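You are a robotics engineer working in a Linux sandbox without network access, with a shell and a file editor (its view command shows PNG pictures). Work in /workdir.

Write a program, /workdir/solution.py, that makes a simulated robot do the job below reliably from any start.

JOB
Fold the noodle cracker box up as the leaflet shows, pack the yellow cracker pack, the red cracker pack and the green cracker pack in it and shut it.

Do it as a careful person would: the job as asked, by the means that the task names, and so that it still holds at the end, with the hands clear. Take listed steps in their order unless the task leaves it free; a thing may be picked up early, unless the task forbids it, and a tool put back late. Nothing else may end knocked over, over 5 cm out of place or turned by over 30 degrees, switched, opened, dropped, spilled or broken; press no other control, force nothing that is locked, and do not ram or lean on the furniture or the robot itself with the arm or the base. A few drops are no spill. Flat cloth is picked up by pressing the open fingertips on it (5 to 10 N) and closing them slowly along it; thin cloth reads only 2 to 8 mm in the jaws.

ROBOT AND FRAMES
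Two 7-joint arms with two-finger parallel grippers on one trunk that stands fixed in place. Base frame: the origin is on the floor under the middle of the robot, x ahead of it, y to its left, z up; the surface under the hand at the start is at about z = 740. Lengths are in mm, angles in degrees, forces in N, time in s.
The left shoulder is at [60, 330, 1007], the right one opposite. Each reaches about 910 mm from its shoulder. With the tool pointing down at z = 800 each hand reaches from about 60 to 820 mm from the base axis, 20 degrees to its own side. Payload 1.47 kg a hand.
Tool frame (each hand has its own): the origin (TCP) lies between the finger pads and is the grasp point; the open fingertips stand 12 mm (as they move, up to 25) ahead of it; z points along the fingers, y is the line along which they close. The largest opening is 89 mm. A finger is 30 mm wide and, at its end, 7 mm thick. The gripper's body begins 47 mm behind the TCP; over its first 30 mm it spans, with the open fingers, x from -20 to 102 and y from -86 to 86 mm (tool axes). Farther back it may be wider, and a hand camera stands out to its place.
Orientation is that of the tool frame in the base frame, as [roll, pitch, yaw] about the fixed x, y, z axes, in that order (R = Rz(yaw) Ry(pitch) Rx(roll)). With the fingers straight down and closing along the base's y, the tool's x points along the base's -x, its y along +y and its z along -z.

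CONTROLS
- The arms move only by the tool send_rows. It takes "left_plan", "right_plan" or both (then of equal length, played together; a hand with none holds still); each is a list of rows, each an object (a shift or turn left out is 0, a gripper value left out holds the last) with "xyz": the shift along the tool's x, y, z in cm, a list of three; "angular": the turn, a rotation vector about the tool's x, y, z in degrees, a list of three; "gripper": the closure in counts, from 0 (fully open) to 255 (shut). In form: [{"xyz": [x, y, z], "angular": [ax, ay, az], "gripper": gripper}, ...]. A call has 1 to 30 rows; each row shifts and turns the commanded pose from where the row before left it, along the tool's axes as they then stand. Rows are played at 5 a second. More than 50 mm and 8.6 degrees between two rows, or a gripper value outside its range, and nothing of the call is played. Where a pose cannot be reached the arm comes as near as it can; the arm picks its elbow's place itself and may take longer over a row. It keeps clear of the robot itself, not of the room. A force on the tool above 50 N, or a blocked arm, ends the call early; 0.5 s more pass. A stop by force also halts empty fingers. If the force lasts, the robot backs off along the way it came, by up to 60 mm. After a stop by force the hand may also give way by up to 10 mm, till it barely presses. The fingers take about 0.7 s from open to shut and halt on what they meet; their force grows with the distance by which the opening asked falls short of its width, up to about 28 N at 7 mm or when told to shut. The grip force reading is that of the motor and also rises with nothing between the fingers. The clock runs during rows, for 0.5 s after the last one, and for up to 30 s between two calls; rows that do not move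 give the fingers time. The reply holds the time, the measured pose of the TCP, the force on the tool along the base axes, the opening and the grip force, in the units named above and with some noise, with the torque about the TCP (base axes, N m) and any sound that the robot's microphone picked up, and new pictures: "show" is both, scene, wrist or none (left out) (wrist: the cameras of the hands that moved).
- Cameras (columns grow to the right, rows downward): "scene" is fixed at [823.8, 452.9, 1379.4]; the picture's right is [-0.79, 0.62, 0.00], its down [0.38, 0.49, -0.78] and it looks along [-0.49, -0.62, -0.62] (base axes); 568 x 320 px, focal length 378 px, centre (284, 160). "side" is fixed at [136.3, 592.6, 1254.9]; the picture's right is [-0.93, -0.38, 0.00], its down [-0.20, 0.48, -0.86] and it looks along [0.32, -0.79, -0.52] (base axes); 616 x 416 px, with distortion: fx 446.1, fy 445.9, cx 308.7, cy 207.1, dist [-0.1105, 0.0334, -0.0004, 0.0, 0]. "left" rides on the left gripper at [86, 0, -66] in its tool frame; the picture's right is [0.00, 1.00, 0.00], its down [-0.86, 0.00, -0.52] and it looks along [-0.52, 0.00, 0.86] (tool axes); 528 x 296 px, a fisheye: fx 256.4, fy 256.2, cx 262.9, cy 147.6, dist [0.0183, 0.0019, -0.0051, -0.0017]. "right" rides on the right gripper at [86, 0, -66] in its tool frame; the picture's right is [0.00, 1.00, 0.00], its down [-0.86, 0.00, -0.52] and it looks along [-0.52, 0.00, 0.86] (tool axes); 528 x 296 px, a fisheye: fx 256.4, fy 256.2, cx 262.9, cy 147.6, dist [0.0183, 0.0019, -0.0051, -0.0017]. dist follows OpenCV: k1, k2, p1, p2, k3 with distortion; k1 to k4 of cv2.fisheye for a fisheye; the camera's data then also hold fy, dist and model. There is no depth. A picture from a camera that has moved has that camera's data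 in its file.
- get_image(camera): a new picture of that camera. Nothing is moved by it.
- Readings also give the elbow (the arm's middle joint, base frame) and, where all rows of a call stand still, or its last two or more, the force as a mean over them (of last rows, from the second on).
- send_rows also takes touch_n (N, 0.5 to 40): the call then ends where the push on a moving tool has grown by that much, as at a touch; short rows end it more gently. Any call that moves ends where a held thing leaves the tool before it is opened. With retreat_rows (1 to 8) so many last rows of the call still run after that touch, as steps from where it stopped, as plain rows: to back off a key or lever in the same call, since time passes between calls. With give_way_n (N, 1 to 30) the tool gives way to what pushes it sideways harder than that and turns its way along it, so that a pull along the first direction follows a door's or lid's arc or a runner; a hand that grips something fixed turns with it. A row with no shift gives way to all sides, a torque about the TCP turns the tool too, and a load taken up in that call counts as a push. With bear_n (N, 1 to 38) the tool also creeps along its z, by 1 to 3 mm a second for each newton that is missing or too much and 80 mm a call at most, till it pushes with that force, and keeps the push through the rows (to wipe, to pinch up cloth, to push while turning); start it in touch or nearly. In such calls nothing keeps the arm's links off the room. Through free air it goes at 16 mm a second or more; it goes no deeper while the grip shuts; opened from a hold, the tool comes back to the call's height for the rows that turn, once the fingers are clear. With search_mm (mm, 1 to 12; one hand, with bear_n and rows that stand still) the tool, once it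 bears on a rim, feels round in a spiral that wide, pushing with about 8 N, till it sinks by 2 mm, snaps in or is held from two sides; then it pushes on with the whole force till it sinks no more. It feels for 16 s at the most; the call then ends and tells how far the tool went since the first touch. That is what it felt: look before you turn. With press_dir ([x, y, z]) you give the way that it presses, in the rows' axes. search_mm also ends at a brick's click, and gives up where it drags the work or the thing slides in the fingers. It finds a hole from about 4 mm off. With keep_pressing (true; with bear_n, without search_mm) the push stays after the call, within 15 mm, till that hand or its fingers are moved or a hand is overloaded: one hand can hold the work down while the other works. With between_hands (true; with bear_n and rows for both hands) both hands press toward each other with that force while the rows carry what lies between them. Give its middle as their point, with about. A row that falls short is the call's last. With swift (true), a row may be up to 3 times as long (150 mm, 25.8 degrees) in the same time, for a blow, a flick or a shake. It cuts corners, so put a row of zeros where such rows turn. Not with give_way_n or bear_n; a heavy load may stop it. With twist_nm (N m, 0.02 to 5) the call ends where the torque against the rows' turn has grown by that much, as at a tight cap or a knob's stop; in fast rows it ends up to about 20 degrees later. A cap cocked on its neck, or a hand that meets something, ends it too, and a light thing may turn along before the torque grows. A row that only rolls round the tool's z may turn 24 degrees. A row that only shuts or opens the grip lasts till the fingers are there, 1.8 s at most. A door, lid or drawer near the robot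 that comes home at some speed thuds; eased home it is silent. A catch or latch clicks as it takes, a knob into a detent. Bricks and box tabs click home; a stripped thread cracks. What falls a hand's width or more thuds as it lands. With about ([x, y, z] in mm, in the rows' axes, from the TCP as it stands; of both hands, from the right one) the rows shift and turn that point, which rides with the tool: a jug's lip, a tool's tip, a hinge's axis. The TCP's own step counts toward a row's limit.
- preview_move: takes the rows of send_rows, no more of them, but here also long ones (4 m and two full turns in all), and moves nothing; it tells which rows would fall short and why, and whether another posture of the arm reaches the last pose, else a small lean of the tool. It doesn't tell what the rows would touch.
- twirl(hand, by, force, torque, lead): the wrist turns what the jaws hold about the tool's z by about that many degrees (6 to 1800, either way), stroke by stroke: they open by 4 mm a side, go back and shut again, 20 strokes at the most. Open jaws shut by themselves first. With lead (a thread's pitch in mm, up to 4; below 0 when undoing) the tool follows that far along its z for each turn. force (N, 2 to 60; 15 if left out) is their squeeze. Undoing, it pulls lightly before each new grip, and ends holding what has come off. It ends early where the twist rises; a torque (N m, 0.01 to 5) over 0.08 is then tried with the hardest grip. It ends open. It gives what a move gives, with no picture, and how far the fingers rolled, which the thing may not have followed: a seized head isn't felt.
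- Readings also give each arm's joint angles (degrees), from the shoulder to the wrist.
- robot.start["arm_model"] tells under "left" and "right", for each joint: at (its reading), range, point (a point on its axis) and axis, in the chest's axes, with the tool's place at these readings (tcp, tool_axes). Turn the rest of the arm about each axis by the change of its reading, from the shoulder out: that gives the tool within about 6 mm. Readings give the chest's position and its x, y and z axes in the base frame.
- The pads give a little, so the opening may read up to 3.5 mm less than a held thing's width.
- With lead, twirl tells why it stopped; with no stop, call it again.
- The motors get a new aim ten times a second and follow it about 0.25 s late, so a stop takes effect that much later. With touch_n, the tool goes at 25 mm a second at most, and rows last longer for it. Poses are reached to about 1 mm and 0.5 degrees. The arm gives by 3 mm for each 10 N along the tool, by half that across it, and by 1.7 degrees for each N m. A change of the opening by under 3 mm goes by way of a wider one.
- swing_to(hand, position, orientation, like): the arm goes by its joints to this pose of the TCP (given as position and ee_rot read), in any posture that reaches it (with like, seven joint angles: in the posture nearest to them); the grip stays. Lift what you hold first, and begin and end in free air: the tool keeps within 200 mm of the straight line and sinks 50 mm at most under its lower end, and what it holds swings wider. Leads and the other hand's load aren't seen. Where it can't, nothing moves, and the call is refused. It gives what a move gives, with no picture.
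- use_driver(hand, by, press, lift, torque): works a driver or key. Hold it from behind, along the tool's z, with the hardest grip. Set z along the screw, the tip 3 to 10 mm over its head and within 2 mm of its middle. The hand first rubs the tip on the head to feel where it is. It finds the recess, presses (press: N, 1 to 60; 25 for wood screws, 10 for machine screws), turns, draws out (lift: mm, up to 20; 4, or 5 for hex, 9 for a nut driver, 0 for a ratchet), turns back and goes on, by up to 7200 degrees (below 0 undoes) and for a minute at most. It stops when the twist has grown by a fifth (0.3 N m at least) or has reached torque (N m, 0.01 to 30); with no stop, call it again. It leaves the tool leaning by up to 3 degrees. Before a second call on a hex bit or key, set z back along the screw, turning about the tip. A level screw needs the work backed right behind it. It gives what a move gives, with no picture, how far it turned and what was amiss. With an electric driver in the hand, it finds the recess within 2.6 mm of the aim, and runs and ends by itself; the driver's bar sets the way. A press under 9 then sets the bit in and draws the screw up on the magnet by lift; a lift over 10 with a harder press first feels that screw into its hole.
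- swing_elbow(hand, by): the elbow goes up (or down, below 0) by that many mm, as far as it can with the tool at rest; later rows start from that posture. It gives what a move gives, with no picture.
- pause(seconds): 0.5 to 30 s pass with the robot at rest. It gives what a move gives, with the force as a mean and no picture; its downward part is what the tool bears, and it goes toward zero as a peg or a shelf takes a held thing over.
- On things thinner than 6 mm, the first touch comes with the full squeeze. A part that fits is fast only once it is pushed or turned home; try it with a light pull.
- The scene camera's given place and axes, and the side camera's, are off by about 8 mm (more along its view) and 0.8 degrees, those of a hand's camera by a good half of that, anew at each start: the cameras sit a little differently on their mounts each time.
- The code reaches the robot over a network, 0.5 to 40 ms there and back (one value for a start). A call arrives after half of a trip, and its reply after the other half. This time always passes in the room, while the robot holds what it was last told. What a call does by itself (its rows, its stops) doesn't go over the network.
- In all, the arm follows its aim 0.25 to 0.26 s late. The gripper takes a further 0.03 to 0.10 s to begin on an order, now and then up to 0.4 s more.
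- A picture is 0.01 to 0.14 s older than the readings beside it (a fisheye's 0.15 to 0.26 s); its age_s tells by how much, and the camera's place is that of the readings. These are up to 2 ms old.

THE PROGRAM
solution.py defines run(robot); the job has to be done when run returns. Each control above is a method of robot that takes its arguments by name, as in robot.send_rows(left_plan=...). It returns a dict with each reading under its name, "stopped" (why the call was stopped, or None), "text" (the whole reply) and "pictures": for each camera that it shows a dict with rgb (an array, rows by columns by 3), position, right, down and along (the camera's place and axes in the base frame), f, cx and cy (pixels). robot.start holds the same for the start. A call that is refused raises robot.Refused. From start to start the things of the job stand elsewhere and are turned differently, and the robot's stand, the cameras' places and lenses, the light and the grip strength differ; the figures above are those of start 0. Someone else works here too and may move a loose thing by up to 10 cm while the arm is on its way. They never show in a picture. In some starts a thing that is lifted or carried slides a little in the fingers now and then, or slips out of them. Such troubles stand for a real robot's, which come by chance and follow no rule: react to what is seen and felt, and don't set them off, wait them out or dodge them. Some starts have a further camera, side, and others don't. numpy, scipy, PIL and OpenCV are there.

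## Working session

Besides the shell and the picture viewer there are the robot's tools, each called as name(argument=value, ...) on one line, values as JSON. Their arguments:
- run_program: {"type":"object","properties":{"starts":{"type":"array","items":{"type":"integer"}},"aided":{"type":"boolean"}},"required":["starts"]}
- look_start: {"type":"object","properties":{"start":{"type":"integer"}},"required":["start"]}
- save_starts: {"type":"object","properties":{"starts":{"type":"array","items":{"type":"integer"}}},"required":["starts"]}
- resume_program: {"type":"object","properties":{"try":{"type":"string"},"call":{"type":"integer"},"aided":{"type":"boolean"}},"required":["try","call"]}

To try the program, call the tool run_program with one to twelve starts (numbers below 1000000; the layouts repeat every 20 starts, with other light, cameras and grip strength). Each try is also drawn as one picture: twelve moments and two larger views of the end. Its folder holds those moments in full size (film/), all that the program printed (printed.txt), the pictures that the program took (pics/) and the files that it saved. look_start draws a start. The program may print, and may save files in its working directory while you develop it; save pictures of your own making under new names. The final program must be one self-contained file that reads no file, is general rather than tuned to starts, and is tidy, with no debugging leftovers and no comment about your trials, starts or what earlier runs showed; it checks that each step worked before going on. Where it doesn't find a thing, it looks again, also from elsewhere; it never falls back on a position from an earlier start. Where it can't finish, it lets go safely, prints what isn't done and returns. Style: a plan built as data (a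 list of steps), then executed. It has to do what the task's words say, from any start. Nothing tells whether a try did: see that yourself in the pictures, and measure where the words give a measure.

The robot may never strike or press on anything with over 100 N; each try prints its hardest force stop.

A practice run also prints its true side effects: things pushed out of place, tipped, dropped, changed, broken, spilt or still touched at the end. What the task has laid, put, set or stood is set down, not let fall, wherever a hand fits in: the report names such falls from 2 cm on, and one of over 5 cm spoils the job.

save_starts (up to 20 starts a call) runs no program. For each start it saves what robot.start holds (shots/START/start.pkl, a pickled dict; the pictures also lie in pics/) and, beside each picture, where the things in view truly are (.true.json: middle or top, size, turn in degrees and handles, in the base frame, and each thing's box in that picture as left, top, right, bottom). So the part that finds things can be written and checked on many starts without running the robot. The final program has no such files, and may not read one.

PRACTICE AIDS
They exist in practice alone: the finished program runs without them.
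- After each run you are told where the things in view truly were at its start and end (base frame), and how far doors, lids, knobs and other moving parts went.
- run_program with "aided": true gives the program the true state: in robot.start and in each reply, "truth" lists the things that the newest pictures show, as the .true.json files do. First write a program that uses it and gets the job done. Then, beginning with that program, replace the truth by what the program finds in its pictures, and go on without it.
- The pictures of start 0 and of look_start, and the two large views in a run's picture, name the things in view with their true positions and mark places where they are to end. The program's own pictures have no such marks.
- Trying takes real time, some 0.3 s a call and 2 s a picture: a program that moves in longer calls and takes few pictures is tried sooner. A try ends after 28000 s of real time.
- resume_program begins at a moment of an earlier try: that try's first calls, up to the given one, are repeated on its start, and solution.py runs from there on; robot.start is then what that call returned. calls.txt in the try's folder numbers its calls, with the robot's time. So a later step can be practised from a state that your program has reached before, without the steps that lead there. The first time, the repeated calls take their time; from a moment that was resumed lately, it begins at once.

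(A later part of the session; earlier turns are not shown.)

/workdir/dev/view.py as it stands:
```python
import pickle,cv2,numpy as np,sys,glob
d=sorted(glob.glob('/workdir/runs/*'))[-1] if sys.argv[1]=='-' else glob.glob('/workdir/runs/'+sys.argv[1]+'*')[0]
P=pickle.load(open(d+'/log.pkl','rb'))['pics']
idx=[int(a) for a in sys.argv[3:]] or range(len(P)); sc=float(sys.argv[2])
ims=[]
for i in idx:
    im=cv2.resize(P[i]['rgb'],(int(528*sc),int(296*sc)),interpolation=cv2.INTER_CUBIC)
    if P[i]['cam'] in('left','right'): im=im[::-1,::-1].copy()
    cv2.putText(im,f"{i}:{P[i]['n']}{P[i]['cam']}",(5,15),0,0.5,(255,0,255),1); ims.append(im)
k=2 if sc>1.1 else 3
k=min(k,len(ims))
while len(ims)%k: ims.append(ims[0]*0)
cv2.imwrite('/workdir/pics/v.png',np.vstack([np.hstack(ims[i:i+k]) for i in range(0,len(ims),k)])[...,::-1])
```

```bash
cd /workdir; ls; ls dev; cat dev/base.py
```

```text
dev
pics
r.sh
runs
shots
solution.py
start0
base.py
cam.py
e1.py
e10.py
e11.py
e12.py
e13.py
e14.py
e15.py
e16.py
e17.py
e18.py
e19.py
e2.py
e20.py
e21.py
e22.py
e23.py
e24.py
e25.py
e26.py
e3.py
e4.py
e5.py
e6.py
e7.py
e8.py
e9.py
h.py
maps.py
maps2.py
prims.py
view.py
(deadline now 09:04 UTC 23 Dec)
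flap 172+4s -> rest 100; wing 159+3s -> 93. reverse bending >14deg loses set. 033 call 340 = wings 93/97 + flap 100, flat. Pushing the lid corner with virgin BW folds LID only (BW 16). -> raise BW by pinching the near wing.
wing pinch raise works (e21; BW rest 36). box shoots away if unbraced at phi=65 -> L must press on front wall's top corner all the way. 036 call 360 = BW creased, R behind lid, L pinching
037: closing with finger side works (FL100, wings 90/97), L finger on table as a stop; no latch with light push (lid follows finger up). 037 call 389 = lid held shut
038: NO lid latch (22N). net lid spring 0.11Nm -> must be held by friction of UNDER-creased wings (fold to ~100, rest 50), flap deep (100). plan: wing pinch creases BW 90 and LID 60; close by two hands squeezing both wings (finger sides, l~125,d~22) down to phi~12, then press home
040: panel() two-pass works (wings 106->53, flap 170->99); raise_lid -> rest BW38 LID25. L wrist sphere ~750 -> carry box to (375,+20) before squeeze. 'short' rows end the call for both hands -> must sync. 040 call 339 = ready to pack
import numpy as np, cv2, json, pickle, os, re
from scipy.spatial.transform import Rotation as Rot
np.set_printoptions(suppress=True, precision=1, linewidth=200)
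HANDS=('left','right')
def V(*a): return np.array(a,float)
def unit(v): v=np.asarray(v,float); return v/np.linalg.norm(v)
def Rrpy(r): return Rot.from_euler('xyz', r, degrees=True).as_matrix()
def rpy(R): return [float(v) for v in Rot.from_matrix(R).as_euler('xyz', degrees=True)]
def rot(axis, deg): return Rot.from_rotvec(unit(axis)*np.radians(deg)).as_matrix()
def RZ(d): return rot([0,0,1],d)
def rv(R): return Rot.from_matrix(R).as_rotvec()
def Rv(v): return Rot.from_rotvec(v).as_matrix()
def sin(d): return np.sin(np.radians(d))
def cos(d): return np.cos(np.radians(d))
FLIP=np.diag([1.,-1,-1])   # fingers down, camera toward +x
def ori(cam, lean=(0,0)):
    """camera azimuth; lean = direction*degrees in which the hand's body leans"""
    return Rv(np.radians([-lean[1],lean[0],0]))@RZ(cam)@FLIP
def split(R):
    u=-R[:,2]; h=np.hypot(u[0],u[1]); a=np.degrees(np.arctan2(h,u[2]))
    lean=u[:2]/max(h,1e-9)*a
    x=Rv(np.radians([-lean[1],lean[0],0])).T@R[:,0]
    return np.degrees(np.arctan2(x[1],x[0])),lean
def tipz(w): return 24.6-54.4+np.sqrt(55**2-(w/2-8.5)**2)
def counts(w): return int(np.clip(round((88.7-w)/0.348),0,255))
LOG=open('log.txt','a')
def say(*a): print(*a,file=LOG,flush=True)
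SH={'left':V(60,330),'right':V(60,-330)}
NAMES=['right side','left side','right front ear','left front ear','front wall','wall top','inner wall','right back ear','left back ear','back wall','lid','right lid wing','left lid wing','lid flap']
SHORT=['RS','LS','RFE','LFE','FW','WT','IW','RBE','LBE','BW','LID','RW','LW','FL']
KNOWN=('stopped','text','clock','chest position','chest axes','truth','pictures','arm_model','taken')
class Kin:
    def __init__(s,m,chest):
        s.at=V(*m['at']); s.pt=np.array(m['point'])+chest; s.ax=np.array(m['axis']); s.rng=np.array(m['range'])
        s.tcp=V(*m['tcp'])+chest; s.R=np.array(m['tool_axes']).T
    def fk(s,q):
        R=np.eye(3); t=np.zeros(3); pts=[]; axs=[]
        for p,a,d in zip(s.pt,s.ax,q-s.at):
            pts.append(R@p+t); axs.append(R@a); Q=rot(a,d); t=t+R@(p-Q@p); R=R@Q
        return R@s.tcp+t,R@s.R,np.array(pts),np.array(axs)
    def ik(s,p,R,j3=0,q=None):
        if q is None:
            q=V(0,10,j3,110,0,70,0); d=(p-R[:,2]*247-s.pt[0]); q[0]=np.degrees(np.arctan2(d[1],d[0]))*np.sign(s.ax[0][2])-j3
            R0=s.fk(q)[1]; q[6]=((split(R)[0]-split(R0)[0]+180)%360-180)*np.sign(s.ax[6][2])
        q=q.copy()
        for i in range(60):
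            t,Rq,pts,axs=s.fk(q); e=np.r_[p-t,rv(R@Rq.T)*300]
            if np.linalg.norm(e)<0.05: break
            J=np.hstack([np.cross(axs,t-pts),axs*300]).T; J[:,2]=0
            dq=np.degrees(J.T@np.linalg.solve(J@J.T+100*np.eye(6),e)); q+=dq*min(1,15/abs(dq).max())
            q[6]=(q[6]+180)%360-180; q[:6]=np.clip(q[:6],s.rng[:6,0],s.rng[:6,1])
        return q,float(np.linalg.norm(e))
class Bot:
    def __init__(s, robot):
        s.r=robot; s.n=0; s.both=False; s.truth={}; s.pics=[]; s.hist=[]
        s.o=V(0,0,740); s.B=np.eye(3); s.w={}
        s.take(robot.start)
        st=robot.start if 'arm_model' in robot.start else pickle.load(open('/workdir/shots/2/start.pkl','rb'))
        s.kin={h:Kin(st['arm_model'][h],V(*st['chest position'])) for h in HANDS}
        s.cp={h:s.p[h].copy() for h in HANDS}; s.cR={h:s.R[h].copy() for h in HANDS}
        s.cw={h:s.w[h] for h in HANDS}
    def take(s, rep):
        for t in rep.get('truth',[]): s.truth[t['name'].replace('noodle cracker ','').replace('box ','')]=t
        s.fresh={t['name'].replace('noodle cracker ','').replace('box ','') for t in rep.get('truth',[])}
        if 'left_position' not in rep: return
        s.last=rep
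        s.p={h:V(*rep[h+'_position']) for h in HANDS}
        s.R={h:Rrpy(rep[h+'_ee_rot']) for h in HANDS}
        s.w={h:rep[h+'_grip_width'] for h in HANDS}
        s.F={h:V(*rep.get(h+'_mean force',rep[h+'_wrist_force'])) for h in HANDS}
    def frame(s,x,y,a): s.o=V(x,y,740); s.B=RZ(a)
    def true_frame(s):
        t=s.truth['box']; s.frame(t['centre'][0],t['centre'][1],(t['yaw']%360)-180)
    def tip(s,h): return s.B.T@(s.p[h]+s.R[h][:,2]*tipz(s.w[h])-s.o)
    def ctip(s,h): return s.B.T@(s.cp[h]+s.cR[h][:,2]*tipz(s.cw[h])-s.o)
    def ang(s,n): return s.truth.get(n,{}).get('now')
    def show(s,tag,hands=HANDS):
        t=s.truth.get('box'); line=f"{s.n:3d} {s.last.get('clock',0):4.0f}s {tag:8s}"
        for h in hands: line+=f" {h[0].upper()}{s.tip(h)} F{s.B.T@s.F[h]} w{s.w[h]:.0f}"
        if t: line+=f" box{s.B.T@(V(*t['centre'])-s.o)}{(t['yaw']%360)-180-np.degrees(rv(s.B)[2]):.0f}/{t['tilt']}"
        line+=' '+' '.join(f"{k}{'=' if n in s.fresh else '?'}{s.ang(n):.0f}" for n,k in zip(NAMES,SHORT) if abs(s.ang(n) or 0)>0.6)
        for k in s.last:
            if 'out of reach' in k or 'short' in k: line+=' REACH:'+str(s.last[k])[:60]
        if s.last.get('stopped'): line+=' STOP:'+s.last['stopped'][11:45]
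        for k in s.last:
            if 'sound' in k or 'hear' in k or k not in KNOWN and k.split('_')[0] not in HANDS and 'allow' not in k and 'stop' not in k and 'reach' not in k: line+=f' {k}:{s.last[k]}'
        say(line)
    def call(s,name,**kw):
        rep=getattr(s.r,name)(**kw); s.n+=1; s.take(rep); s.hist.append({k:v for k,v in rep.items() if k!='pictures'}); return rep
    def pic(s,cam):
        rep=s.call('get_image',camera=cam); p=rep['pictures'][cam]; s.pics.append(dict(p,n=s.n,cam=cam,truth=rep.get('truth'))); return p
    def wait(s,t=0.5): return s.call('pause',seconds=t)
    def world(s,way):
        """way: tip (box frame), R (box frame), width"""
        t,R,w=way; R=s.B@R
        return s.o+s.B@V(*t)-R[:,2]*tipz(w),R,w
    def cur(s,h): return (s.ctip(h),s.B.T@s.cR[h],s.cw[h])
    def azim(s,h,p,R):
        c,lean=split(R); d=(p-R[:,2]*247)[:2]-SH[h]; d=np.degrees(np.arctan2(d[1],d[0]))
        return (c-d+180)%360-180+d,lean
    def swing(s,h,way,j3=0):
        p,R,w=s.world(way); q,err=s.kin[h].ik(p,R,j3)
        if abs(w-s.cw[h])>1: s.call('send_rows',**{h+'_plan':[{'gripper':counts(w) if w>0 else 255}]}); s.cw[h]=w
        s.call('swing_to',hand=h,position=[float(v) for v in p],orientation=rpy(R),like=[float(v) for v in q])
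        s.cp[h],s.cR[h]=p,R; s.show('swing',(h,)); say('    q',V(*s.last[h+'_joint angles']),'want',q,round(err,1))
    def dense(s,h,ways,step,astep):
        out=[]; p0,R0,w0=s.cp[h],s.cR[h],s.cw[h]
        for way in ways:
            p1,R1,w1=s.world(way)
            big=np.linalg.norm(rv(R0.T@R1))>0.9
            c0,l0=s.azim(h,p0,R0); c1,l1=s.azim(h,p1,R1)
            if not big: c1=c0+(c1-c0+180)%360-180
            a=abs(c1-c0)+np.linalg.norm(l1-l0) if big else np.degrees(np.linalg.norm(rv(R0.T@R1)))*1.05
            n=max(1,int(np.ceil(max(np.linalg.norm(p1-p0)/step,a/astep)-1e-6)))
            t0=p0+R0[:,2]*tipz(w0); t1=p1+R1[:,2]*tipz(w1)
            seg=[]
            for i in range(1,n+1):
                u=i/n; R=ori(c0+(c1-c0)*u,l0+(l1-l0)*u); w=w0+(w1-w0)*u
                seg.append((t0+(t1-t0)*u-R[:,2]*tipz(w),R,w))
            out.append(seg); p0,R0,w0=p1,R1,w1
        return out
    def go(s,tag='',left=None,right=None,step=40,astep=8,settle=0,sync=False,**kw):
        plans={h:w for h,w in (('left',left),('right',right)) if w is not None}
        poses={h:sum(s.dense(h,w,step,astep),[]) for h,w in plans.items()}
        n=max(len(p) for p in poses.values())+settle
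        for h in poses: poses[h]+=[poses[h][-1]]*(n-len(poses[h]))
        k=0; again=0
        while k<n:
            args={}
            for h in poses:
                p0,R0,w0=s.cp[h],s.cR[h],s.cw[h]; rows=[]
                for p,R,w in poses[h][k:k+30]:
                    row={'xyz':[float(v) for v in R0.T@(p-p0)/10],'angular':[float(v) for v in np.degrees(rv(R0.T@R))]}
                    if abs(w-w0)>1e-6: row['gripper']=counts(w) if w>0 else 255
                    rows.append(row); p0,R0,w0=p,R,w
                args[h+'_plan']=rows
            rep=s.call('send_rows',**args,**kw); done=min(n,k+30)
            if rep['stopped']:
                m=re.search(r'row (\d+)',rep['stopped']); done=k+(int(m.group(1)) if m else 1)
            for h in poses:
                s.cp[h],s.cR[h],s.cw[h]=poses[h][min(done,n)-1]
                if rep['stopped']: s.cp[h],s.cR[h]=s.p[h].copy(),s.R[h].copy()
            k=done
            if any('out of reach' in key or 'short' in key for key in rep): s.show('SHORT'); raise RuntimeError('reach')
            if rep['stopped']:
                if 'held thing' in rep['stopped'] and again<4: again+=1; k=done-1; say('    (held-thing stop, going on)')
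                else: break
        if sync:
            for h in poses: s.cp[h],s.cR[h]=s.p[h].copy(),s.R[h].copy()
        if tag: s.show(tag,tuple(poses) if not s.both else HANDS)
        return rep
    def at(s,tag,**kw):
        s.go('',settle=1,sync=True,**kw); s.go(tag,**{h:kw[h][-1:] for h in HANDS if h in kw})
    def hold(s,h,pt,R,N=24,w=0):
        low=14.5*abs(R[2,0])+(w/2+5)*abs(R[2,1])
        s.at('',**{h:[(V(*pt)+V(0,0,low+25),R,w),(V(*pt)+V(0,0,low+5),R,w)]})
        d=s.p[h][:2]-SH[h]; d=-s.cR[h].T@V(*unit(d),0)*N*0.14/10/5
        s.call('send_rows',**{h+'_plan':[{}]*2+[{'xyz':[float(v) for v in d]}]*5+[{}]*3},bear_n=N,keep_pressing=True,press_dir=[float(v) for v in -R[2]])
        s.cp[h],s.cR[h]=s.p[h].copy(),s.R[h].copy(); s.show('hold',(h,))
    def up(s,h,dz,**kw):
        t,R,w=s.cur(h); return s.go('',**{h:[(t+V(0,0,dz),R,w)]},sync=True,**kw)
    def save(s): pickle.dump({'pics':s.pics,'hist':s.hist},open('log.pkl','wb'))
def pad(pt,R,w,toward):
    """way whose finger with its pad facing `toward` has its tip's pad edge at pt"""
    y=R[:,1]*np.sign(R[:,1]@V(*toward)); return (V(*pt)+y*w/2,R,w)
def run(robot):
    b=Bot(robot)
    try: main(b)
    except RuntimeError as e: say('FAILED',e)
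    finally: b.save()
```

```bash
cd /workdir; cat dev/prims.py; cat dev/e26.py; cat r.sh
```

```text
Z=V(0,0,1); X=V(1,0,0); Y=V(0,1,0)
def drag(b,h,x,y,a,cam=0,at=(0,0),W=60):
    R=ori(cam); pt=V(*at,3)
    b.at('',**{h:[(pt+Z*30,R,W),(pt+Z*3,R,W)]})
    b.call('send_rows',**{h+'_plan':[{}]*6},bear_n=12); b.cp[h],b.cR[h]=b.p[h].copy(),b.R[h].copy(); b.show('press',(h,))
    t=b.ctip(h); b.frame(x,y,a)
    b.go('drag',**{h:[(t,R,W)]},step=8,astep=2.5,bear_n=12,sync=True)
    b.up(h,40)
def radial(b,h):
    d=b.p[h][:2]-SH[h]; return b.B.T@V(*unit(d),0)
def catch(b,h,o,out,L,cam,W=70,N=12,z0=0.3):
    R=ori(cam,3*out[:2]); P=lambda r,z:pad(o+out*r+Z*z,R,W,-out)
    zt=lambda:b.tip(h)[2]-(P(0,0)[0][2])
    b.at('',**{h:[P(L+7,25),P(L+7,3)]},step=25)
    b.at('low',**{h:[P(L+5,z0)]},step=3)
    r=L-4; k=-0.25*(radial(b,h)@out); z=z0+(z0-zt())+k*3
    for i in range(5):
        b.go('push',**{h:[P(r,z)]},step=3); f=(b.B.T@b.F[h])@out
        if f>N-2: break
        d=min(4,(N-f)/1.8); r-=d; z+=k*d+min(0.8,max(0,z0-zt()))
    return P,r,z
def arc(b,h,P,r,z,L,angles,tag='arc'):
    b.go(tag,**{h:[P(L*cos(t)-(L-r)*cos(t/2),z+L*sin(t)) for t in angles]},step=5)
def lift(b,h,o,out,L,cam):
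    for tries in range(4):
        if not any('pressing' in k for k in b.last): raise RuntimeError('hold lost')
        P,r,z=catch(b,h,o,out,L,cam,N=12 if tries!=1 else 10)
        arc(b,h,P,r,z,L,(4,8,14,20,28,35,42)+(() if tries else (50,)),f'arc{tries}')
        if tries and (b.B.T@b.F[h])@out>2.5: return P
        b.go('',**{h:[P(L-6,40),P(L+7,36)]}); b.true_frame()
    raise RuntimeError('lift')
def overfold(b,h,P,th,hold=3,d=0):
    b.go('up',**{h:[P(d+18,35),P(d-1.5,35)]},step=8)
    ways=[]
    for t in list(range(110,int(th)-10,20))+[th]: ways.append(P(d+34*cos(t),3+34*sin(t)))
    b.go('over',**{h:ways},step=8,settle=int(hold*5))
    b.go('off',**{h:[P(d-5,38),P(d+25,40),P(d+30,75)]},step=20)
def side(b,h,sg,cam,y):
    P=lift(b,h,V(sg*101.5,y,0),sg*X,48.3,cam)
    overfold(b,h,P,138)
def ear(b,h,sg,end,a,cam0,Wend=12):
    """sg: side (+1 far), end: +1 front, -1 back"""
    u=V(sg*cos(a),0,sin(a)); n=V(-sg*sin(a),0,cos(a)); p=V(0,end,0); o=V(sg*101.5,83.3*end,1.5); turn=sg*end
    def way(psi,W,hh=22,gap=0):
        d=p*cos(psi)+n*sin(psi)
        A=o-25*p-n*(2+gap+15*cos(psi))+u*hh
        return (A+d*W/2,ori(cam0+turn*psi,(sg*(90-a),0)),W)
    b.at('',**{h:[way(-50,58,85,5),way(-50,58,60,5)]})
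    b.go('ear',**{h:[way(-50,58,22,5),way(-25,56,22,3)]+[way(psi,W) for psi,W in ((0,57),(20,58),(45,56),(70,44),(90,Wend))]},step=12,settle=3)
    b.go('open',**{h:[way(90,Wend+4,40,1),way(90,Wend+4,85,1)]},step=20)

def AB(y,z,lean,W):
    """outer finger's pad tip at (y,z), hand leaning outward"""
    return pad((0,y,z),ori(0,(0,lean)),W,-Y)
def raise_front(b,h):
    def pin(t,W): 
        l=t/3; return (V(0,86.5+55.4*cos(t)-18*sin(l),1.5+55.4*sin(t)+18*cos(l)),ori(0,(0,-l)),W)
    b.at('',**{h:[(V(0,150,75),ori(0),60),(V(0,148,19.5),ori(0),60)]},step=20)
    b.go('pinch',**{h:[pin(0,30),pin(0,0)]},step=4,settle=2)
    b.go('pull',**{h:[pin(t,0) for t in (10,20,30,40,50,60)]},step=8)
    b.go('let go',**{h:[pin(45,0),pin(30,0),pin(30,70)]},step=8,settle=2)
    b.go('behind',**{h:[AB(148,55,3,70),AB(146,17,3,70)]},step=15)
    b.go('up',**{h:[AB(86.5+55.4*cos(t),55.4*sin(t)-9,3,70) for t in (28,36,44,52)]+[AB(108,37,3,70),AB(90.5,36,3,70)]},step=8)
def roll(b,h):
    b.go('lean',**{h:[AB(91.5,36,52,72)]},step=8)
    for y,z,l,W in ((91.5,36,52,50),(91.5,35,36,39.5),(91,33,21,31.4),(90.5,30,7,22.7),(89.5,25.4,0,17.5),(88,24,0,10)):
        b.go('roll',**{h:[AB(y,z,l,W)]},step=4,astep=5)
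        if b.F[h][2]>18: b.pic(h); raise RuntimeError('jam')
def crease(b,h,o,out,cam,th,hold=3,r=39):
    """press a standing wall over to th degrees, judged by the fingertip's height"""
    R=ori(cam,3*out[:2]); P=lambda x,z,W:pad(o+out*x+Z*z,R,W,-out)
    T=lambda t,W,dz=0:P(r*cos(t)+1.5*sin(t),1.5+r*sin(t)-1.5*cos(t)+dz,W)
    b.go('',**{h:[P(-1.5,36,70),T(110,50),T(125,34),T(140,30),T(th,30)]},step=6)
    dz=0; want=T(th,30)[0][2]
    for i in range(2):
        e=b.tip(h)[2]-want
        if e<1 or b.F[h][2]>33: break
        dz-=min(e,5); b.go('press',**{h:[T(th,30,dz)]},step=2)
    b.wait(hold); b.show('held',(h,))
    b.go('off',**{h:[T(140,30),T(115,34),P(0,40,50),P(25,42,60),P(30,75,60)]},step=15)
def rollway(phi,s,lean,yo=89.0,h3=(80.0,51.5)):
    T=V(h3[0]+s*cos(phi)+1.0*sin(phi),h3[1]+s*sin(phi)-1.0*cos(phi))
    W=(yo-T[0])/cos(lean); return AB(yo,T[1]-W*sin(lean),lean,W)
def lift_inner(b,h,x=0):
    o=V(x,141,0); L=47; done=False
    for tries in range(5):
        if not any('pressing' in k for k in b.last): raise RuntimeError('hold lost')
        P,r,z=catch(b,h,o,Y,L,0,W=70)
        if done:
            arc(b,h,P,r,z,L,(4,8,14,20,28,35,42),'second')
            if (b.B.T@b.F[h])[1]>2.5: return P
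        else:
            d=L-r
            for ts,want in (((4,8,14),14),((18,22),17),((26,30),19),((35,39),18),((44,48),0)):
                b.go('arc',**{h:[P((L-d)*cos(t),z+L*sin(t)-max(0,d-4)*0.7*sin(max(t-14,0))) for t in ts]},step=5)
                t=ts[-1]; c=(b.B.T@b.F[h])@V(0,cos(t),sin(t))
                if (b.B.T@b.F[h])[1]<2.5: break
                done=t>35
                if want: d+=np.clip((want-c)/1.6,-2,3)
        b.go('',**{h:[P(L-6,40),P(L+7,36)]}); b.true_frame()
    raise RuntimeError('lift')
def grab_front(b,h='left',x=0):
    b.at('',**{h:[((x,83,90),ori(0),40),((x,83,18),ori(0),40)]},step=25)
    b.go('grab',**{h:[((x,83,18),ori(0),0)]},settle=3,sync=True)
def drop_front(b,h='left'):
    t,R,w=b.cur(h); b.go('',**{h:[(t,R,40)]},settle=2); b.up(h,90)
def carry(b,x,y,a,h='left'):
    t,R,w=b.cur(h); b.frame(x,y,a); b.go('carry',**{h:[(t,R,w)]},step=15,astep=3)
def wing(b,h,o,out,L,cam,th,hold):
    P=lift2(b,h,o,out,L,cam,fine=True)
    b.go('up',**{h:[P(14,29),P(-1.5,29)]},step=8)
    R=ori(cam,3*out[:2]); Q=lambda x,z,W:pad(o+out*x+Z*z,R,W,-out); r=L-9
    T=lambda t,W,dz=0:Q(r*cos(t)+1.5*sin(t),1.5+r*sin(t)-1.5*cos(t)+dz,W)
    ts=[t for t in (110,125,140,155) if t<th-5]+[th]
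    b.go('over',**{h:[T(t,40) for t in ts]},step=6)
    dz=0; want=T(th,40)[0][2]
    for i in range(2 if th>140 else 0):
        e=b.tip(h)[2]-want
        if e<1 or b.F[h][2]>33: break
        dz-=min(e,5); b.go('press',**{h:[T(th,40,dz)]},step=2)
    if hold: b.wait(hold); b.show('held',(h,))
    b.go('off',**{h:[T(t,40) for t in (140,115) if t<th]+[Q(0,33,50),Q(30,34,60),Q(35,75,60)]},step=15)
def lift2(b,h,o,out,L,cam,C=15,fine=False):
    done=False
    for tries in range(5):
        if not any('pressing' in k for k in b.last): raise RuntimeError('hold lost')
        P,r,z=catch(b,h,o,out,L,cam,W=70,N=(C+1 if not done else 11))
        if done:
            arc(b,h,P,r,z,L,(4,8,14,20,28,35,42),'second')
            if (b.B.T@b.F[h])@out>2.5: return P
        else:
            d=L-r
            for ts in ((2,),(4,),(7,),(10,14),(18,22),(26,30),(35,39),(44,48)) if fine else ((3,6),(10,14,18),(22,26,30),(35,39,44,48)):
                b.go('arc',**{h:[P((L-d)*cos(t),z+L*sin(t)-max(0,d-4)*0.7*sin(max(t-14,0))) for t in ts]},step=5)
                t=ts[-1]; c=(b.B.T@b.F[h])@(out*cos(t)+Z*sin(t))
                if (b.B.T@b.F[h])@out<2.5: break
                done=t>28
                d+=np.clip((C-c)/1.6,-2,3)
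            else: return P
        b.go('',**{h:[P(L-6,40),P(L+7,36)]}); b.true_frame()
    raise RuntimeError('lift')
def raise_back(b,h='right'):
    def pin(t,W):
        l=t/6; return (V(0,-86.5-211.2*cos(t)+14*sin(l),1.5+211.2*sin(t)+14*cos(l)),ori(0,(0,l)),W)
    b.at('',**{h:[(V(0,-308,75),ori(0),60),(V(0,-308,15.5),ori(0),60)]},step=20)
    b.go('pinch',**{h:[pin(0,30),pin(0,0)]},step=4,settle=2)
    b.go('pull',**{h:[pin(t,0) for t in range(10,51,10)]},step=15)
    b.go('pull',**{h:[pin(t,0) for t in (60,70,80,87,93)]},step=15,settle=10)
    b.go('back',**{h:[pin(t,0) for t in (80,70,60,50)]},step=15)
    b.go('let go',**{h:[pin(50,60)]},settle=3); b.up(h,60)
def put(b,name,x,h='left',gz=6):
    t=b.truth[name+' cracker pack']; c=b.B.T@(V(*t['centre'])-b.o); c[2]=gz
    a=(t['yaw']-np.degrees(rv(b.B)[2]))%180; a=min((a,a-180),key=lambda v:abs(v-45))
    R=ori(a); Q=ori(90)
    b.at('',**{h:[(c+Z*100,R,80),(c,R,80)]},step=30)
    b.go('grip',**{h:[(c,R,44)]},settle=4)
    b.go('lift',**{h:[(c+Z*62,R,44)]},settle=3)
    b.at('',**{h:[(V(x,-1.5,65+gz),Q,44),(V(x,-1.5,8+gz),Q,44)]},step=25)
    b.go('set',**{h:[(V(x,-1.5,2+gz),Q,44)]},step=3)
    b.go('',**{h:[(V(x,-1.5,2+gz),Q,56)]},settle=3); b.up(h,90)
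def press_over(b,h,o,out,L,cam,th,hold):
    R=ori(cam,3*out[:2]); Q=lambda x,z,W:pad(o+out*x+Z*z,R,W,-out); r=L-9
    T=lambda t,W,dz=0:Q(r*cos(t)+1.5*sin(t),1.5+r*sin(t)-1.5*cos(t)+dz,W)
    b.at('',**{h:[Q(38,75,70),Q(38,27,70)]},step=25)
    ts=[t for t in (110,125,140,155) if t<th-5]+[th]
    b.go('over',**{h:[Q(-1.5,29,60)]+[T(t,40) for t in ts]},step=6)
    dz=0; want=T(th,40)[0][2]
    for i in range(2 if th>140 else 0):
        e=b.tip(h)[2]-want
        if e<1 or b.F[h][2]>33: break
        dz-=min(e,5); b.go('press',**{h:[T(th,40,dz)]},step=2)
    if hold: b.wait(hold); b.show('held',(h,))
    b.go('off',**{h:[T(t,40) for t in (140,115) if t<th]+[Q(0,33,50),Q(30,34,60),Q(35,75,60)]},step=15)
def lidpt(bw,lid,s,n=1.5):
    """point s along the lid, n off its outer side"""
    a=bw+lid
    return V(0,-86.5-48.3*cos(bw)-s*cos(a)-n*sin(a),1.5+48.3*sin(bw)+s*sin(a)-n*cos(a))
def raise_lid(b,h='right'):
    def pin(bw,lid,W,back=0,x=-97):
        R=ori(90,(0,bw+lid-35)); return (lidpt(bw,lid,95,-16)+X*x-R[:,2]*back,R,W)
    b.at('',**{h:[pin(0,0,70,70,-105),pin(0,0,70,0,-105)]},step=20)
    b.go('pinch',**{h:[pin(0,0,30),pin(0,0,0)]},step=3,settle=3)
    b.go('pull',**{h:[pin(t,0,0) for t in list(range(10,81,10))+[88,92]]},step=12,settle=10); b.pic('side'); b.show('up')
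    b.go('lid',**{h:[pin(t,95-t,0) for t in (80,70,60,50,42,36)]},step=10,settle=10); b.pic('side'); b.show('lid')
    b.go('back',**{h:[pin(40,48,0),pin(43,33,0)]},step=12)
    b.go('let go',**{h:[pin(43,33,30),pin(43,33,70,0,-105)]},step=5,settle=2); b.go('',**{h:[pin(43,33,70,70,-105)]})
def padpos(b,h,o,out):
    R=b.B.T@b.R[h]; y=R[:,1]*np.sign(R[:,1]@out); return (b.tip(h)+y*b.w[h]/2-o)@out
def first_pass(b,h,o,out,L,cam,C=15):
    P,r,z=catch(b,h,o,out,L,cam,W=70,N=C+1); d=L-r; done=False
    for ts in ((3,6),(10,14,18),(22,26,30),(35,39,43)):
        b.go('arc',**{h:[P((L-d)*cos(t),z+L*sin(t)-max(0,d-4)*0.7*sin(max(t-14,0))) for t in ts]},step=5)
        t=ts[-1]; c=(b.B.T@b.F[h])@(out*cos(t)+Z*sin(t))
        if (b.B.T@b.F[h])@out<2.5: break
        done=t>28
        d+=np.clip((C-c)/1.6,-2,3)
    b.go('',**{h:[P(L-6,34),P(L+7,30)]})
    return done
def second_pass(b,h,o,out,L,cam,t0=18):
    P,r,z=catch(b,h,o,out,L,cam,W=70,N=7,z0=1.5)
    e=padpos(b,h,o,out)-L*cos(t0); say('   shift',round(e,1)); r0=r-L*cos(t0)
    b.go('second',**{h:[P(L*cos(t)+e+(r0-e)*cos(t)/cos(t0)+1.5*sin(t),z+L*(sin(t)-sin(t0))) for t in (25,33,42,52,63,75,88)]},step=6)
    return (b.B.T@b.F[h])@out>2.5,o+out*e
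def panel(b,h,o,out,L,cam,th,hold,first=True):
    for i in range(4):
        if first and not first_pass(b,h,o,out,L,cam): continue
        first=True; b.true_frame()
        ok,o2=second_pass(b,h,o,out,L,cam)
        if ok: break
        b.up(h,30)
    else: raise RuntimeError('lift')
    o=o2; R=ori(cam,3*out[:2]); Q=lambda x,z,W:pad(o+out*x+Z*z,R,W,-out); r=L-9
    T=lambda t,W,dz=0:Q(r*cos(t)+1.5*sin(t),1.5+r*sin(t)-1.5*cos(t)+dz,W)
    ts=[t for t in (110,125,140,155) if t<th-5]+[th]
    b.go('over',**{h:[T(t,40) for t in ts]},step=6)
    dz=0; want=T(th,40)[0][2]
    for i in range(2 if th>140 else 0):
        e=b.tip(h)[2]-want
        if e<1 or b.F[h][2]>33: break
        dz-=min(e,5); b.go('press',**{h:[T(th,40,dz)]},step=2)
    if hold: b.wait(hold); b.show('held',(h,))
    b.go('off',**{h:[T(t,40) for t in (140,115) if t<th]+[Q(0,33,50),Q(30,34,60),Q(35,75,60)]},step=15)
def squeeze(b,bw0,lid0):
    def F(sg,bw,lid,x,d,dy=0,dz=0):
        R=ori(180,(sg*13,0)); n=V(-sg*cos(13),0,sin(13))
        return (lidpt(bw,lid,125,-d)+V(sg*x,dy,dz)-n*14.5,R,0)
    def both(tag,pts,**kw): b.go(tag,left=[F(1,*p) for p in pts],right=[F(-1,*p) for p in pts],**kw)
    b.both=True
    both('above',[(bw0,lid0,140,18,0,80)]); both('beside',[(bw0,lid0,135,18)],step=20)
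    both('squeeze',[(bw0,lid0,117,18),(bw0,lid0,107,21),(bw0,lid0,94.5,23)],step=5,settle=2); b.pic('right'); b.pic('left'); b.show('seen')
    for bw,lid,dy in ((42,38,0),(48,50,0),(57,51,0),(65,52,0),(74,53,0),(82,54,1),(90,56,2),(90,64,3),(90,71,3),(90,78,3)):
        both(f'{bw}/{lid}',[(bw,lid,94.5,23,dy)],step=8)
        if (bw,lid) in ((65,52),(82,54),(90,64),(90,78)): b.pic('right'); b.show('  seen')
    both('let go',[(90,78,102,23,3),(90,78,125,23,3,5),(90,78,135,23,3,80)],step=10); b.pic('right'); b.pic('left'); b.wait(2); b.show('free')
def packs(b):
    say('   ',*[f"{n} {b.B.T@(V(*b.truth[n+' cracker pack']['centre'])-b.o)}" for n in ('yellow','red','green')])
def main(b):
    b.true_frame(); b.cw['left']=40; b.cw['right']=70
    b.go('',right=[((-150,-200,240),ori(90),0)]); b.pic('left')
    put(b,'yellow',-40); b.true_frame(); put(b,'red',40); b.true_frame()
    Q=ori(90); b.at('',left=[((0,-1.5,90),Q,0)],step=25)
    for z in (18,14,11,8):
        b.at('',left=[((0,-1.5,z),Q,0)],step=25)
        b.go('spread',left=[((0,-1.5,z),Q,w) for w in (10,20,30,36)],settle=3); b.pic('left'); packs(b)
        b.go('',left=[((0,-1.5,z),Q,0)],settle=2)
    b.at('',left=[((0,-1.5,14),Q,0)],step=25)
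    b.go('spread',left=[((0,-1.5,14),Q,w) for w in (20,35,45,52,57)],settle=3); b.pic('left'); packs(b); b.up('left',90)
    put(b,'green',0,gz=11); b.pic('left'); packs(b); b.true_frame()
    b.at('',left=[((0,83,100),ori(0),26),((0,83,27),ori(0),26)],step=25)
    b.go('grab',left=[((0,83,27),ori(0),0)],settle=3,sync=True)
    carry(b,375,20,5); t,R,w=b.cur('left'); b.go('',left=[(t,R,26)],settle=2); b.up('left',90); b.pic('left'); packs(b); b.show('moved'); b.true_frame()
    b.go('',left=[((100,60,220),ori(0),0),((150,-100,220),ori(180),0)],right=[((-150,-120,240),ori(180),0)]); b.pic('right'); b.true_frame(); b.show('ready')
    squeeze(b,38,b.ang('lid'))
    b.go('',left=[((150,150,200),ori(180),0)]); b.go('',right=[((-20,45,150),ori(180),0)])
    b.go('home',right=[((-20,45,85),ori(180),0),((-20,45,50),ori(180),0)],step=5,settle=5)
    b.up('right',100); b.pic('right'); b.show('shut')
    for i in range(3): b.wait(10); b.show('later')
#!/bin/bash
cd /workdir; date +%T; cat $(ls -d runs/* | tail -1)/log.txt; tail -n 8 $(ls -d runs/* | tail -1)/printed.txt; python3 dev/view.py - ${1:-1.1} 2>/dev/null
```

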